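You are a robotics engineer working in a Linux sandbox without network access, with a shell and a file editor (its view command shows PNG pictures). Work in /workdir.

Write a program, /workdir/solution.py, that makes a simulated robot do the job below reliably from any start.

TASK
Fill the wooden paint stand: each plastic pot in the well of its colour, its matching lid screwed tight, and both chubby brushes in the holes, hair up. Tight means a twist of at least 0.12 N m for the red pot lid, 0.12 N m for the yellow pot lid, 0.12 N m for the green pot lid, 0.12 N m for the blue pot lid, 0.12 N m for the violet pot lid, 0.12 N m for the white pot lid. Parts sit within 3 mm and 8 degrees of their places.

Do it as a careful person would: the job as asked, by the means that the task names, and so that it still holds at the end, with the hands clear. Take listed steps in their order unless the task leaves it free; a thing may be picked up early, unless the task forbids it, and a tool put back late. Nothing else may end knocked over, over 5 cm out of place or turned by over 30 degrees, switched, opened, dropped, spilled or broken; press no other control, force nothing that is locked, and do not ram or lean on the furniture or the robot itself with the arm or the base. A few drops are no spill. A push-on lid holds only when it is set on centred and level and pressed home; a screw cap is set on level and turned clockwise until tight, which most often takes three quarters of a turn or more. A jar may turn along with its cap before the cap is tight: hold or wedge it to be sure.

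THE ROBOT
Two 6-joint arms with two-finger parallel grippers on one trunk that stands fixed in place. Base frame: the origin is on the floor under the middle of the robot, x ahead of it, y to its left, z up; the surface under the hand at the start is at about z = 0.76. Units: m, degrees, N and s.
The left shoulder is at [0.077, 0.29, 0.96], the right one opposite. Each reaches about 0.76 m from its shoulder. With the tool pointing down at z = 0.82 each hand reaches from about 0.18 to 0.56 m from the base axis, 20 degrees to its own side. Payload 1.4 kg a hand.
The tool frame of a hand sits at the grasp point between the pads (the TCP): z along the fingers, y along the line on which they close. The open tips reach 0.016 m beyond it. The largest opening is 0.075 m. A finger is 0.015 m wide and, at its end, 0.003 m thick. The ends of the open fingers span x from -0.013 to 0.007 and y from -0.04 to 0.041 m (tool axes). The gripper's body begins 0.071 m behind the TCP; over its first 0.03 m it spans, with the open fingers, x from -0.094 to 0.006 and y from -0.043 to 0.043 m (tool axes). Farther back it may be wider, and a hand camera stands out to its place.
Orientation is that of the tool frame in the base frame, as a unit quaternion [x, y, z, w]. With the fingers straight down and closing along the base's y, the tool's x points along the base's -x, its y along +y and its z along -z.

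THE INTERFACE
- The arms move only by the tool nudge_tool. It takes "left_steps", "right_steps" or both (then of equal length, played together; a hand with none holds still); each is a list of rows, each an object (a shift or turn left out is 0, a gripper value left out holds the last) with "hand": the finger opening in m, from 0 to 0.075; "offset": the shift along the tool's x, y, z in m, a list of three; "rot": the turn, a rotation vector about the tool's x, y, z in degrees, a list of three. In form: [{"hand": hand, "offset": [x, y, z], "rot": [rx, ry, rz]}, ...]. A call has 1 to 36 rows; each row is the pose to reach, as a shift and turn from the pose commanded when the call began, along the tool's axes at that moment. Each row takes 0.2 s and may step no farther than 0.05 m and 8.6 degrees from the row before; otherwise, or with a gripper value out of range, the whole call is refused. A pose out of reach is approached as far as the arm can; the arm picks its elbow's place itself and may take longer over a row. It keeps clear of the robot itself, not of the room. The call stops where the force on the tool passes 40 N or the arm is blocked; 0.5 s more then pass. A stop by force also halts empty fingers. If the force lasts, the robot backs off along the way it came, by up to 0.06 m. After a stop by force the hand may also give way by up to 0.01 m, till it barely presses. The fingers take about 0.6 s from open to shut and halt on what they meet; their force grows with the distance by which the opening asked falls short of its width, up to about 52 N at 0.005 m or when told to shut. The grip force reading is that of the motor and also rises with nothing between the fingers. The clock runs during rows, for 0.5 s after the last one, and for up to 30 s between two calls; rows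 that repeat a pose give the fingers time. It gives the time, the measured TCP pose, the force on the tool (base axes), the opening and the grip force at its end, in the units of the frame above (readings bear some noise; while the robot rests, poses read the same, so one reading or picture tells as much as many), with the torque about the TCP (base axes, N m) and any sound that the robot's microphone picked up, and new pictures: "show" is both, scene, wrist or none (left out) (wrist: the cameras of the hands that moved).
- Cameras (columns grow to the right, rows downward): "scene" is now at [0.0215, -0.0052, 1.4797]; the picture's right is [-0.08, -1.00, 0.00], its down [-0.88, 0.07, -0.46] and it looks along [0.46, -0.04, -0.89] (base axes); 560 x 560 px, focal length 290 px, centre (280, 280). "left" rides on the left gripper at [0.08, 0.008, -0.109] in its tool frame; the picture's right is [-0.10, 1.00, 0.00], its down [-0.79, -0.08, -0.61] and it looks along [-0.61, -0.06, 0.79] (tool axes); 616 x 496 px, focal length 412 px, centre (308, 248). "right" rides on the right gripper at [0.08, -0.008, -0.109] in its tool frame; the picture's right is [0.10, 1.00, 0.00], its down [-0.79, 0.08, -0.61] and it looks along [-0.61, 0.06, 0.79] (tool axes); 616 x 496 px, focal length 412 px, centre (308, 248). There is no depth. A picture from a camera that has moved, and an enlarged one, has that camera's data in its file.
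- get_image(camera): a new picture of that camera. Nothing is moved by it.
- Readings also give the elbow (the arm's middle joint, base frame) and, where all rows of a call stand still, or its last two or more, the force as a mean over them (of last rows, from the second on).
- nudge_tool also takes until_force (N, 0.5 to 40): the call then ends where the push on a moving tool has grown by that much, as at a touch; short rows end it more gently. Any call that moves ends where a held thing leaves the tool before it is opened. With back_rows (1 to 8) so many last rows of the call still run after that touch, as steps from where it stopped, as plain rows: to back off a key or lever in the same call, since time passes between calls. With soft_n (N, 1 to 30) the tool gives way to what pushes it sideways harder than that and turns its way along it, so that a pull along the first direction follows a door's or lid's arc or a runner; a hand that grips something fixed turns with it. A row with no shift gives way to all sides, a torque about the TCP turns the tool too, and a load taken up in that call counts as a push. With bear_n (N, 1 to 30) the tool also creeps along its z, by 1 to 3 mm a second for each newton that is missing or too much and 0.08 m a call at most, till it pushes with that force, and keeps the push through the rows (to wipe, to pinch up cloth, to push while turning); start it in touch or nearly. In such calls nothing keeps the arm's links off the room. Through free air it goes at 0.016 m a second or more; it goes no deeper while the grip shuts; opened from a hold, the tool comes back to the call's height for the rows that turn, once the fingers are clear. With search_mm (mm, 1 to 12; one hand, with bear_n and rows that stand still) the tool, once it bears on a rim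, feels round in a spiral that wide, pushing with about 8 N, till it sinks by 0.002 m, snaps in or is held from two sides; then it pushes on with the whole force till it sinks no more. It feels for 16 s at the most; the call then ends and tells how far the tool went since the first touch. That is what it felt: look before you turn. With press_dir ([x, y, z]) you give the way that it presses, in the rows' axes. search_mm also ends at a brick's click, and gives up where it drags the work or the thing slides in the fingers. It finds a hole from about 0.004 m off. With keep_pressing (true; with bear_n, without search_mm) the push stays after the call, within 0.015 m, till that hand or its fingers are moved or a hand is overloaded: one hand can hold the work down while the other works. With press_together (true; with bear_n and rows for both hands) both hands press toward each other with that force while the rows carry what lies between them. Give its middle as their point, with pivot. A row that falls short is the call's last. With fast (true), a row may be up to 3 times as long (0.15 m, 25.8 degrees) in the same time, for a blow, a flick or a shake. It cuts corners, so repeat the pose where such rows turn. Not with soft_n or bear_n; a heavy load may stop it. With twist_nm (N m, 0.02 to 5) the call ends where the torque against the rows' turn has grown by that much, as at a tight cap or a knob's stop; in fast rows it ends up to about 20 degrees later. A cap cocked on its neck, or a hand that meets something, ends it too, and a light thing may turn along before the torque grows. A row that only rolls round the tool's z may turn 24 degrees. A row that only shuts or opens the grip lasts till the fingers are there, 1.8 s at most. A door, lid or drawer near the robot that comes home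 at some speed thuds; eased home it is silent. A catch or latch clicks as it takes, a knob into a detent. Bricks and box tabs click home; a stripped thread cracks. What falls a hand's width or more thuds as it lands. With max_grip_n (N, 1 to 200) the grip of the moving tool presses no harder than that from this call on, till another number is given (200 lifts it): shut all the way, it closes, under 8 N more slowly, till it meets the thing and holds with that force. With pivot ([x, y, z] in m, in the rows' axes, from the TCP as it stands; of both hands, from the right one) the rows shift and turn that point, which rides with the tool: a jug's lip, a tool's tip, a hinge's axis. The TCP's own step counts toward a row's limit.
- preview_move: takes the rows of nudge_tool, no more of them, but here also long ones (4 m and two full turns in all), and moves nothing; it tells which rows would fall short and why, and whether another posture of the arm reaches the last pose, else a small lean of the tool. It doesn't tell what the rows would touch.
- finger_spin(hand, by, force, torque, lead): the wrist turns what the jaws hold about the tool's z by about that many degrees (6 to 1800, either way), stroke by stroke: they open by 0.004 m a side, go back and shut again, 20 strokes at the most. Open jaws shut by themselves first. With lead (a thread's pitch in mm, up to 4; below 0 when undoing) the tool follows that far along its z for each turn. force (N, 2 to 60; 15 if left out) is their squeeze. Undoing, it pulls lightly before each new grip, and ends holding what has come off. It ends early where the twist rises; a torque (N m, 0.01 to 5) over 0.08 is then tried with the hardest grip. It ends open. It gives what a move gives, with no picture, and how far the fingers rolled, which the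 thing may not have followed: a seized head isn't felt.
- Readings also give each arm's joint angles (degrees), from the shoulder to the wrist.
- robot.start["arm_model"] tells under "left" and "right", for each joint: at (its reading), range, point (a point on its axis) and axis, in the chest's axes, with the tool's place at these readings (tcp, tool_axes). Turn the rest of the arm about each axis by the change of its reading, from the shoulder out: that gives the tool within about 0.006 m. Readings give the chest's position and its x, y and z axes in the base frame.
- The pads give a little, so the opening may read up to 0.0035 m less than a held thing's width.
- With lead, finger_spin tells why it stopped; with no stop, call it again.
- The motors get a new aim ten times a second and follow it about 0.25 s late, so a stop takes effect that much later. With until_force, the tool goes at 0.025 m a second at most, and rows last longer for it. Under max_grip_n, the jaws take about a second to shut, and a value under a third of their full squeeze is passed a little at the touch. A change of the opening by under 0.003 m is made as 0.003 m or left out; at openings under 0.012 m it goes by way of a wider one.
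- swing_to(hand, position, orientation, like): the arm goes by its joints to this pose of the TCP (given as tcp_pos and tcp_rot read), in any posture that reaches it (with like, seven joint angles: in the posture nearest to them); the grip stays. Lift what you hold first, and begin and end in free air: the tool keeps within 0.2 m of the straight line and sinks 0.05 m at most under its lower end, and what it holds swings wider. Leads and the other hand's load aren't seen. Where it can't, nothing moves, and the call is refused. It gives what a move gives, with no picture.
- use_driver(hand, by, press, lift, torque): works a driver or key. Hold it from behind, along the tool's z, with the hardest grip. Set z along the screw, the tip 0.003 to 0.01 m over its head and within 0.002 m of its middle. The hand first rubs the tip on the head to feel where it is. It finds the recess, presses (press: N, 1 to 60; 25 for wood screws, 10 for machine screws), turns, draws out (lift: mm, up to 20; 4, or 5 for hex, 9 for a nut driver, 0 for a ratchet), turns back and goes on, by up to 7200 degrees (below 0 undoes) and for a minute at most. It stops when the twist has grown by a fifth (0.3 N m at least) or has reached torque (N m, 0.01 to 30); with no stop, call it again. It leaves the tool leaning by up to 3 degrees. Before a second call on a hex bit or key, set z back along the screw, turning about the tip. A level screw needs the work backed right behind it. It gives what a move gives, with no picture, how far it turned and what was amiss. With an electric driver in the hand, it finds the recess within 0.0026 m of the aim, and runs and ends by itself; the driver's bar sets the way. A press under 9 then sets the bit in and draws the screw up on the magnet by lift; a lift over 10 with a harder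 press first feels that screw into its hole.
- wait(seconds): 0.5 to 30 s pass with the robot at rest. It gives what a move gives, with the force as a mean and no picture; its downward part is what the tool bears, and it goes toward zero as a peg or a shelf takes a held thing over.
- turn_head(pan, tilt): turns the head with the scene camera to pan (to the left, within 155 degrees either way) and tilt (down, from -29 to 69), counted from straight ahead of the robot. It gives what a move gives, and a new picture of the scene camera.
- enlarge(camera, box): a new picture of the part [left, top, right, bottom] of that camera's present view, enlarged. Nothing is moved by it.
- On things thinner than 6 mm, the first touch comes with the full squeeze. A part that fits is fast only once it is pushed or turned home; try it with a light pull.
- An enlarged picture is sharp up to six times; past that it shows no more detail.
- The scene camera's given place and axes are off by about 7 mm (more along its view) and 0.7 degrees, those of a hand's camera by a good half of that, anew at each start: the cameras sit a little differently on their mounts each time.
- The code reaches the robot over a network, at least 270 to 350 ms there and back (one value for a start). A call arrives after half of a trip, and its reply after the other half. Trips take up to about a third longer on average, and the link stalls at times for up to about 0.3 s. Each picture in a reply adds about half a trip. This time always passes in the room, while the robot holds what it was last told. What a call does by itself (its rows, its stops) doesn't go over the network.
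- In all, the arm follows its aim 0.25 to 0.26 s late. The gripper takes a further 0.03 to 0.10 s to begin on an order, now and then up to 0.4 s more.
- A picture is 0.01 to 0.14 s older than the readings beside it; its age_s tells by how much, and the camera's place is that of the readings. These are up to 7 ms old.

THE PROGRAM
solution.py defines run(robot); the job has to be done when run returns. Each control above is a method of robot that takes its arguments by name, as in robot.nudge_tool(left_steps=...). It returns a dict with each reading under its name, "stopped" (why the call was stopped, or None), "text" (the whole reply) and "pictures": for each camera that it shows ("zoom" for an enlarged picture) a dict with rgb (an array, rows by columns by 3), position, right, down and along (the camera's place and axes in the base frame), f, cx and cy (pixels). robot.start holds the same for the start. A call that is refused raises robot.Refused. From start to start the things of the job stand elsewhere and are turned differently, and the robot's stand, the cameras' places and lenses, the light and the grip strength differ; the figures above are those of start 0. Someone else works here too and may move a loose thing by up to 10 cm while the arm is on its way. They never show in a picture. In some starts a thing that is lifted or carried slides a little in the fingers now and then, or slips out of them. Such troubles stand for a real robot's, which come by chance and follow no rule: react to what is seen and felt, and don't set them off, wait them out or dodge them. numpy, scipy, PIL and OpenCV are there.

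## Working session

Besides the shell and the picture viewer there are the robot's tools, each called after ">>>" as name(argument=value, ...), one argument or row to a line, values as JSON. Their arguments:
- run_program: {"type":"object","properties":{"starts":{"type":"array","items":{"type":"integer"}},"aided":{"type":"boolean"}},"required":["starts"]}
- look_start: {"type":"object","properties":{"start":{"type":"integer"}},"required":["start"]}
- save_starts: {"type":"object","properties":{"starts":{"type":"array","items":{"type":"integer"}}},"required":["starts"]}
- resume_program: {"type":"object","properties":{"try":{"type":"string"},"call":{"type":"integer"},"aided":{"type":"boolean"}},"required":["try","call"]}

Start 0 reads:
time: 0.0
left_tcp_pos: [0.3079, 0.1281, 0.9859]
left_tcp_rot: [0.001, 1.0, -0.002, 0.0]
left_force: [-1.2, -0.2, 0.5]
left_moment: [0.0, -0.02, 0.0]
left_grip_width: 0.0749
left_gripper_force: 0.1
left_joint angles: [30.4, 14.6, 0.0, 86.7, 78.6, 89.8, 30.3]
left_elbow: [0.1351, 0.2561, 1.216]
right_tcp_pos: [0.2934, -0.1608, 0.9856]
right_tcp_rot: [0.001, 1.0, 0.003, 0.001]
right_force: [0.8, 0.8, 0.1]
right_moment: [-0.01, -0.01, 0.01]
right_grip_width: 0.0749
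right_gripper_force: 0.1
right_joint angles: [26.5, 8.1, 0.0, 94.5, 77.1, 89.7, 26.6]
right_elbow: [0.111, -0.2738, 1.2211]
chest position: [-0.0001, 0.0001, 0.9599]
chest axes: [[1.0, -0.0002, 0.0], [0.0002, 1.0, 0.0], [0.0, 0.0, 1.0]]
head pan, tilt: [-4.4, 62.3]
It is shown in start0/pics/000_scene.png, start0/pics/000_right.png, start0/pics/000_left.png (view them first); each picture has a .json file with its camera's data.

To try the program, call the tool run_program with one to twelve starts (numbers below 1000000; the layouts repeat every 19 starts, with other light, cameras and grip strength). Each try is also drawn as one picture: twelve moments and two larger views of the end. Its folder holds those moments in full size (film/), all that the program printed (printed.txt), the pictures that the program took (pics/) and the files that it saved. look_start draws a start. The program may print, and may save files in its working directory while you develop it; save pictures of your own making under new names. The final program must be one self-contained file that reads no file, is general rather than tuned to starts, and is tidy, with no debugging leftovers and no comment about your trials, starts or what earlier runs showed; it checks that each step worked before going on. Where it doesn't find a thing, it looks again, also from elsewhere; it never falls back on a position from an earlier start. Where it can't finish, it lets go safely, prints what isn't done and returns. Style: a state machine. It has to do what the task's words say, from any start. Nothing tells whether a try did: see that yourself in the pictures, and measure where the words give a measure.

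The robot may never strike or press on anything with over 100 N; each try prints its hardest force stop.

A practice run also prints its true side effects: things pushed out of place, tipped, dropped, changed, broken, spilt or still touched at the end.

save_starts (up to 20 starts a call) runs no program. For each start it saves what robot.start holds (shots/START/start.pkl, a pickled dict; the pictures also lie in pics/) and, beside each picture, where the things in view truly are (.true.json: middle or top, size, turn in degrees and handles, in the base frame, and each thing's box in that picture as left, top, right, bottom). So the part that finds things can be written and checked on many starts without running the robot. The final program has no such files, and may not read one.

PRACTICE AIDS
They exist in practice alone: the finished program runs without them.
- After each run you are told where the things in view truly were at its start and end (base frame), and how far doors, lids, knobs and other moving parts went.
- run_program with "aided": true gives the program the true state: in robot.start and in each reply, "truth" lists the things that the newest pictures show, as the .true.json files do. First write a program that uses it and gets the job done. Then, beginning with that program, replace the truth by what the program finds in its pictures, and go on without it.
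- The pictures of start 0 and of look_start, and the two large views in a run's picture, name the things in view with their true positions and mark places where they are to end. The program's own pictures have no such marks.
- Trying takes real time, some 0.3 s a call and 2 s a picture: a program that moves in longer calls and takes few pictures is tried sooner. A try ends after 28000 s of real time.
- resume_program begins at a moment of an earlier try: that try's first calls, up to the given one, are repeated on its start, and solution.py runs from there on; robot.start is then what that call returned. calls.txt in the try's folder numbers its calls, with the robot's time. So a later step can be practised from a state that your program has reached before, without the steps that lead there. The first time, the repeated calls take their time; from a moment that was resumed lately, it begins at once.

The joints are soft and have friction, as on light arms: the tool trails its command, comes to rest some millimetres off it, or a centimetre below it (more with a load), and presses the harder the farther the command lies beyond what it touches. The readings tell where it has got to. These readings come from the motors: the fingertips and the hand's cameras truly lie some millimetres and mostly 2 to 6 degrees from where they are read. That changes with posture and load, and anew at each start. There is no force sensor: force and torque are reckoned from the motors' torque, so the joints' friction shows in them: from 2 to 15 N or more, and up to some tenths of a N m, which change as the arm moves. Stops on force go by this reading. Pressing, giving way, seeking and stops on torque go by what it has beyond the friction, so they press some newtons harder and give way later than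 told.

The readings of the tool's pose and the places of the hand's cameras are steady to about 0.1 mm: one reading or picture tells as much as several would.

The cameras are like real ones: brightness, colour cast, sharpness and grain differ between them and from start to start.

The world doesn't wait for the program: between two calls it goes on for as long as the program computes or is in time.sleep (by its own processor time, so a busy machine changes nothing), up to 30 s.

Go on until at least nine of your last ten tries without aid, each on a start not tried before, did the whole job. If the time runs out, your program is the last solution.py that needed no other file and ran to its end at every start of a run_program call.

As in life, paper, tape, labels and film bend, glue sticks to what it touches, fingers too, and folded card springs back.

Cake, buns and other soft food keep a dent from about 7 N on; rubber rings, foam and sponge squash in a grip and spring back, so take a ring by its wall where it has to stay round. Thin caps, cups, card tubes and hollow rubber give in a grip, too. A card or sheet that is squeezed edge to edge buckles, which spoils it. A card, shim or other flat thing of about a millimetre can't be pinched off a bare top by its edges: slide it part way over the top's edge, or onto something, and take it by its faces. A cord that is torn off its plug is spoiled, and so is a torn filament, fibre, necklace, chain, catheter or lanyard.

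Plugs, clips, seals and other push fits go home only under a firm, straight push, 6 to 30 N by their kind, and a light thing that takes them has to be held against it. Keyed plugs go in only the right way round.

```bash
cd /workdir; ls -laR . | head -50; cat start0/pics/*.json; nproc; free -g; python3 -c "import cv2, numpy, scipy; print(cv2.__version__, numpy.__version__, scipy.__version__)"
```

```text
.:
total 16
drwxr-xr-x  4 agent agent 4096 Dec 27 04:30 .
drwxr-xr-x 22 root  root  4096 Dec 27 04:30 ..
drwxr-xr-x  2 agent agent 4096 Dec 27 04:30 pics
drwxr-xr-x  3 agent agent 4096 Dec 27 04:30 start0

./pics:
total 8
drwxr-xr-x 2 agent agent 4096 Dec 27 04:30 .
drwxr-xr-x 4 agent agent 4096 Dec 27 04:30 ..

./start0:
total 12
drwxr-xr-x 3 agent agent 4096 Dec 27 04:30 .
drwxr-xr-x 4 agent agent 4096 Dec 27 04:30 ..
drwxr-xr-x 2 agent agent 4096 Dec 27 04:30 pics

./start0/pics:
total 1320
drwxr-xr-x 2 agent agent   4096 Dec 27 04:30 .
drwxr-xr-x 3 agent agent   4096 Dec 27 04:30 ..
-rw-r--r-- 1 agent agent    198 Jan  1  1970 000_left.json
-rw-r--r-- 1 agent agent 477237 Jan  1  1970 000_left.png
-rw-r--r-- 1 agent agent    198 Jan  1  1970 000_right.json
-rw-r--r-- 1 agent agent 439843 Jan  1  1970 000_right.png
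-rw-r--r-- 1 agent agent    197 Jan  1  1970 000_scene.json
-rw-r--r-- 1 agent agent 407808 Jan  1  1970 000_scene.png
{"position": [0.228, 0.1362, 1.0961], "right": [0.0995, 0.995, -0.0044], "down": [0.7883, -0.0761, 0.6106], "along": [0.6072, -0.0641, -0.7919], "f": 411.9, "cx": 308.0, "cy": 248.0, "age_s": 0.048}{"position": [0.2133, -0.1693, 1.0948], "right": [-0.0958, 0.9954, 0.0052], "down": [0.788, 0.0727, 0.6113], "along": [0.6081, 0.0626, -0.7914], "f": 411.9, "cx": 308.0, "cy": 248.0, "age_s": 0.032}{"position": [0.0215, -0.0052, 1.4797], "right": [-0.0769, -0.997, 0.0], "down": [-0.883, 0.0681, -0.4644], "along": [0.463, -0.0357, -0.8856], "f": 289.8, "cx": 280.0, "cy": 280.0, "age_s": 0.039}2
               total        used        free      shared  buff/cache   available
Mem:               3           0           3           0           0           3
Swap:              0           0           0
4.12.0 2.3.5 1.16.1
```

View /workdir/start0/pics/000_scene.png

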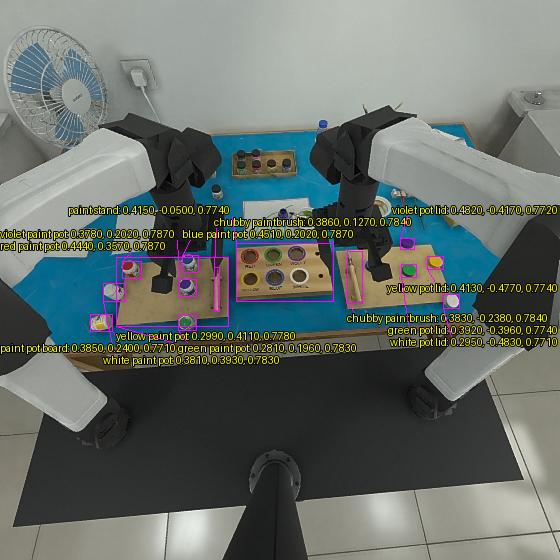

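View /workdir/start0/pics/000_right.png

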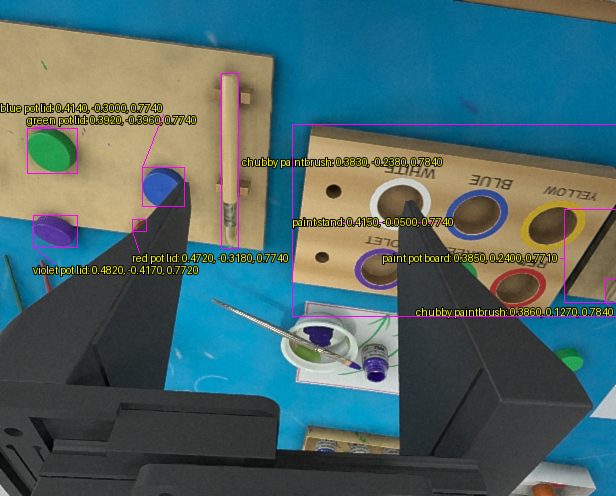

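View /workdir/start0/pics/000_left.png

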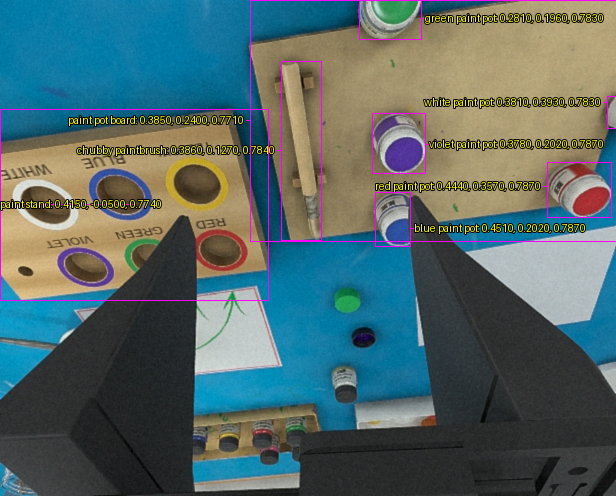

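>>> save_starts(
  starts=[0,1,2,3,4,5,6,7,8,9,10,11,12,13,14,15,16,17,18],
)

```text
shots/0: start.pkl, pics/000_scene.true.json, pics/000_right.true.json, pics/000_left.true.json
shots/1: start.pkl, pics/000_scene.true.json, pics/000_right.true.json, pics/000_left.true.json
shots/2: start.pkl, pics/000_scene.true.json, pics/000_right.true.json, pics/000_left.true.json
shots/3: start.pkl, pics/000_scene.true.json, pics/000_right.true.json, pics/000_left.true.json
shots/4: start.pkl, pics/000_scene.true.json, pics/000_right.true.json, pics/000_left.true.json
shots/5: start.pkl, pics/000_scene.true.json, pics/000_right.true.json, pics/000_left.true.json
shots/6: start.pkl, pics/000_scene.true.json, pics/000_right.true.json, pics/000_left.true.json
shots/7: start.pkl, pics/000_scene.true.json, pics/000_right.true.json, pics/000_left.true.json
shots/8: start.pkl, pics/000_scene.true.json, pics/000_right.true.json, pics/000_left.true.json
shots/9: start.pkl, pics/000_scene.true.json, pics/000_right.true.json, pics/000_left.true.json
shots/10: start.pkl, pics/000_scene.true.json, pics/000_right.true.json, pics/000_left.true.json
shots/11: start.pkl, pics/000_scene.true.json, pics/000_right.true.json, pics/000_left.true.json
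shots/12: start.pkl, pics/000_scene.true.json, pics/000_right.true.json, pics/000_left.true.json
shots/13: start.pkl, pics/000_scene.true.json, pics/000_right.true.json, pics/000_left.true.json
shots/14: start.pkl, pics/000_scene.true.json, pics/000_right.true.json, pics/000_left.true.json
shots/15: start.pkl, pics/000_scene.true.json, pics/000_right.true.json, pics/000_left.true.json
shots/16: start.pkl, pics/000_scene.true.json, pics/000_right.true.json, pics/000_left.true.json
shots/17: start.pkl, pics/000_scene.true.json, pics/000_right.true.json, pics/000_left.true.json
shots/18: start.pkl, pics/000_scene.true.json, pics/000_right.true.json, pics/000_left.true.json
```

```bash
cd /workdir; ls shots/0 shots/0/pics; cat shots/0/pics/000_scene.true.json; echo; python3 -c "
import pickle
d=pickle.load(open('shots/0/start.pkl','rb'))
for k,v in d.items():
    if k=='pictures':
        for c,p in v.items(): print(c,{a:(b.shape if a=='rgb' else b) for a,b in p.items()})
    else: print(k,':',v)
"
```

```text
shots/0:
pics
start.pkl

shots/0/pics:
000_left.json
000_left.png
000_left.true.json
000_right.json
000_right.png
000_right.true.json
000_scene.json
000_scene.png
000_scene.true.json
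{"time_s": 0.0, "things": [{"name": "red paint pot", "centre": [0.444, 0.357, 0.787], "size": [0.036, 0.036, 0.038], "yaw": 78.0, "tilt": 0, "foot_top_z": [0.768, 0.806], "box": [122, 261, 141, 278]}, {"name": "yellow paint pot", "centre": [0.299, 0.411, 0.778], "size": [0.036, 0.036, 0.038], "yaw": -172.0, "tilt": 90, "foot_top_z": [0.753, 0.803], "box": [90, 314, 112, 331]}, {"name": "green paint pot", "centre": [0.281, 0.196, 0.783], "size": [0.036, 0.036, 0.038], "yaw": -61.0, "tilt": 20, "foot_top_z": [0.757, 0.809], "box": [178, 315, 196, 330]}, {"name": "blue paint pot", "centre": [0.451, 0.202, 0.787], "size": [0.036, 0.036, 0.038], "yaw": 30.0, "tilt": 0, "foot_top_z": [0.768, 0.806], "box": [182, 255, 198, 272]}, {"name": "violet paint pot", "centre": [0.378, 0.202, 0.787], "size": [0.036, 0.036, 0.038], "yaw": 129.0, "tilt": 0, "foot_top_z": [0.768, 0.806], "box": [179, 279, 196, 296]}, {"name": "white paint pot", "centre": [0.381, 0.393, 0.783], "size": [0.036, 0.036, 0.038], "yaw": 105.0, "tilt": 20, "foot_top_z": [0.758, 0.809], "box": [103, 283, 125, 301]}, {"name": "chubby paintbrush", "centre": [0.386, 0.127, 0.784], "size": [0.012, 0.012, 0.156], "yaw": -90.0, "tilt": 90, "foot_top_z": [0.777, 0.791], "box": [214, 267, 219, 311]}, {"name": "chubby paintbrush", "centre": [0.383, -0.238, 0.784], "size": [0.012, 0.012, 0.156], "yaw": -89.0, "tilt": 90, "foot_top_z": [0.777, 0.791], "box": [347, 251, 362, 303]}, {"name": "red pot lid", "centre": [0.472, -0.318, 0.774], "size": [0.037, 0.037, 0.012], "yaw": -3.0, "tilt": 0, "foot_top_z": [0.768, 0.78]}, {"name": "yellow pot lid", "centre": [0.413, -0.477, 0.774], "size": [0.037, 0.037, 0.012], "yaw": -79.0, "tilt": 0, "foot_top_z": [0.768, 0.78], "box": [427, 256, 443, 269]}, {"name": "green pot lid", "centre":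 [0.392, -0.396, 0.774], "size": [0.037, 0.037, 0.012], "yaw": -107.0, "tilt": 0, "foot_top_z": [0.768, 0.78], "box": [401, 264, 416, 277]}, {"name": "blue pot lid", "centre": [0.414, -0.3, 0.774], "size": [0.037, 0.037, 0.012], "yaw": -133.0, "tilt": 0, "foot_top_z": [0.768, 0.78]}, {"name": "violet pot lid", "centre": [0.482, -0.417, 0.772], "size": [0.037, 0.037, 0.012], "yaw": 2.0, "tilt": 19, "foot_top_z": [0.76, 0.784], "box": [400, 238, 414, 249]}, {"name": "white pot lid", "centre": [0.295, -0.483, 0.771], "size": [0.037, 0.037, 0.012], "yaw": 77.0, "tilt": 18, "foot_top_z": [0.757, 0.785], "box": [443, 294, 459, 308]}, {"name": "paint pot board", "centre": [0.385, 0.24, 0.771], "size": [0.28, 0.18, 0.022], "yaw": -90.0, "tilt": 0, "foot_top_z": [0.76, 0.782], "box": [116, 257, 228, 326]}, {"name": "paint stand", "centre": [0.415, -0.05, 0.774], "size": [0.25, 0.15, 0.029], "yaw": -90.0, "tilt": 0, "foot_top_z": [0.76, 0.789], "box": [236, 243, 333, 301]}]}
stopped : None
text : time: 0.0
left_tcp_pos: [0.3079, 0.1281, 0.9859]
left_tcp_rot: [0.001, 1.0, -0.002, 0.0]
left_force: [-1.2, -0.2, 0.5]
left_moment: [0.0, -0.02, 0.0]
left_grip_width: 0.0749
left_gripper_force: 0.1
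left_joint angles: [30.4, 14.6, 0.0, 86.7, 78.6, 89.8, 30.3]
left_elbow: [0.1351, 0.2561, 1.216]
right_tcp_pos: [0.2934, -0.1608, 0.9856]
right_tcp_rot: [0.001, 1.0, 0.003, 0.001]
right_force: [0.8, 0.8, 0.1]
right_moment: [-0.01, -0.01, 0.01]
right_grip_width: 0.0749
right_gripper_force: 0.1
right_joint angles: [26.5, 8.1, 0.0, 94.5, 77.1, 89.7, 26.6]
right_elbow: [0.111, -0.2738, 1.2211]
chest position: [-0.0001, 0.0001, 0.9599]
chest axes: [[1.0, -0.0002, 0.0], [0.0002, 1.0, 0.0], [0.0, 0.0, 1.0]]
head pan, tilt: [-4.4, 62.3]
time : 0.0
left_tcp_pos : [0.3079, 0.1281, 0.9859]
left_tcp_rot : [0.001, 1.0, -0.002, 0.0]
left_force : [-1.2, -0.2, 0.5]
left_moment : [0.0, -0.02, 0.0]
left_grip_width : 0.0749
left_gripper_force : 0.1
left_joint angles : [30.4, 14.6, 0.0, 86.7, 78.6, 89.8, 30.3]
left_elbow : [0.1351, 0.2561, 1.216]
right_tcp_pos : [0.2934, -0.1608, 0.9856]
right_tcp_rot : [0.001, 1.0, 0.003, 0.001]
right_force : [0.8, 0.8, 0.1]
right_moment : [-0.01, -0.01, 0.01]
right_grip_width : 0.0749
right_gripper_force : 0.1
right_joint angles : [26.5, 8.1, 0.0, 94.5, 77.1, 89.7, 26.6]
right_elbow : [0.111, -0.2738, 1.2211]
chest position : [-0.0001, 0.0001, 0.9599]
chest axes : [[1.0, -0.0002, 0.0], [0.0002, 1.0, 0.0], [0.0, 0.0, 1.0]]
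head pan, tilt : [-4.4, 62.3]
scene {'position': array([ 0.0215, -0.0052,  1.4797]), 'right': array([-0.0769, -0.997 ,  0.    ]), 'down': array([-0.883 ,  0.0681, -0.4644]), 'along': array([ 0.463 , -0.0357, -0.8856]), 'f': 289.8, 'cx': 280.0, 'cy': 280.0, 'age_s': 0.039, 'rgb': (560, 560, 3)}
right {'position': array([ 0.2133, -0.1693,  1.0948]), 'right': array([-0.0958,  0.9954,  0.0052]), 'down': array([0.788 , 0.0727, 0.6113]), 'along': array([ 0.6081,  0.0626, -0.7914]), 'f': 411.9, 'cx': 308.0, 'cy': 248.0, 'age_s': 0.032, 'rgb': (496, 616, 3)}
left {'position': array([0.228 , 0.1362, 1.0961]), 'right': array([ 0.0995,  0.995 , -0.0044]), 'down': array([ 0.7883, -0.0761,  0.6106]), 'along': array([ 0.6072, -0.0641, -0.7919]), 'f': 411.9, 'cx': 308.0, 'cy': 248.0, 'age_s': 0.048, 'rgb': (496, 616, 3)}
arm_model : {'left': {'at': [30.42, 14.58, 0.0, 86.73, 78.6, 89.83, 30.31], 'range': [[-148.0, 173.0], [-88.0, 118.0], [0.0, 0.0], [2.0, 175.0], [-88.0, 88.0], [2.0, 178.0], [-118.0, 118.0]], 'point': [[0.06, 0.3, -0.0409], [0.0772, 0.2899, 0.0], [0.0772, 0.2899, 0.0], [0.1345, 0.2562, 0.2555], [0.3518, 0.1286, 0.2663], [0.386, 0.1086, 0.1924], [0.3519, 0.1285, 0.157]], 'axis': [[0.0, 0.0, -1.0], [0.5063, 0.8623, 0.0], [0.0, 0.0, 0.0], [0.5063, 0.8623, 0.0], [0.5063, 0.8623, 0.0], [0.8623, -0.5063, 0.0016], [0.0001, 0.0033, 1.0]], 'slides': [False, False, False, False, False, False, False], 'tcp': [0.3079, 0.1281, 0.026], 'tool_axes': [[-1.0, 0.0019, 0.0001], [0.0019, 1.0, -0.0033], [-0.0001, -0.0033, -1.0]]}, 'right': {'at': [26.48, 8.14, 0.0, 94.53, 77.13, 89.72, 26.59], 'range': [[-148.0, 173.0], [-88.0, 118.0], [0.0, 0.0], [2.0, 175.0], [-88.0, 88.0], [2.0, 178.0], [-118.0, 118.0]], 'point': [[0.06, -0.3, -0.0409], [0.0779, -0.2911, 0.0], [0.0779, -0.2911, 0.0], [0.1113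, -0.2744, 0.2613], [0.3371, -0.1619, 0.2662], [0.3727, -0.1442, 0.1923], [0.3374, -0.1616, 0.1569]], 'axis': [[0.0, 0.0, 1.0], [-0.4459, 0.8951, 0.0], [0.0, 0.0, 0.0], [-0.4459, 0.8951, 0.0], [-0.4459, 0.8951, 0.0], [-0.8951, -0.4459, -0.0036], [0.001, 0.006, -1.0]], 'slides': [False, False, False, False, False, False, False], 'tcp': [0.2935, -0.1608, 0.0258], 'tool_axes': [[-1.0, 0.0019, -0.001], [0.0019, 1.0, 0.006], [0.001, 0.006, -1.0]]}}
```

>>> look_start(
  start=1,
)

```text
time: 0.0
left_tcp_pos: [0.2944, 0.4128, 0.9845]
left_tcp_rot: [-0.001, 1.0, 0.008, 0.0]
left_force: [-0.8, 0.4, 0.4]
left_moment: [0.03, -0.02, 0.02]
left_grip_width: 0.0749
left_gripper_force: 0.1
left_joint angles: [-21.6, 5.8, 0.0, 97.4, 76.4, 90.8, -21.5]
left_elbow: [0.104, 0.3171, 1.2228]
right_tcp_pos: [0.2864, -0.1705, 1.0321]
right_tcp_rot: [-0.001, 1.0, 0.003, -0.001]
right_force: [-0.2, -0.6, -0.5]
right_moment: [0.0, -0.01, 0.01]
right_grip_width: 0.0749
right_gripper_force: 0.0
right_joint angles: [25.4, 7.1, 0.0, 85.2, 87.7, 89.7, 25.3]
right_elbow: [0.1069, -0.2771, 1.2221]
chest position: [-0.0001, -0.0001, 0.9598]
chest axes: [[1.0, -0.0002, 0.0], [0.0002, 1.0, 0.0], [0.0, 0.0, 1.0]]
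head pan, tilt: [-13.8, 59.4]
pictures: runs/002_start1/pics/000_scene.png, runs/002_start1/pics/000_right.png, runs/002_start1/pics/000_left.png
```

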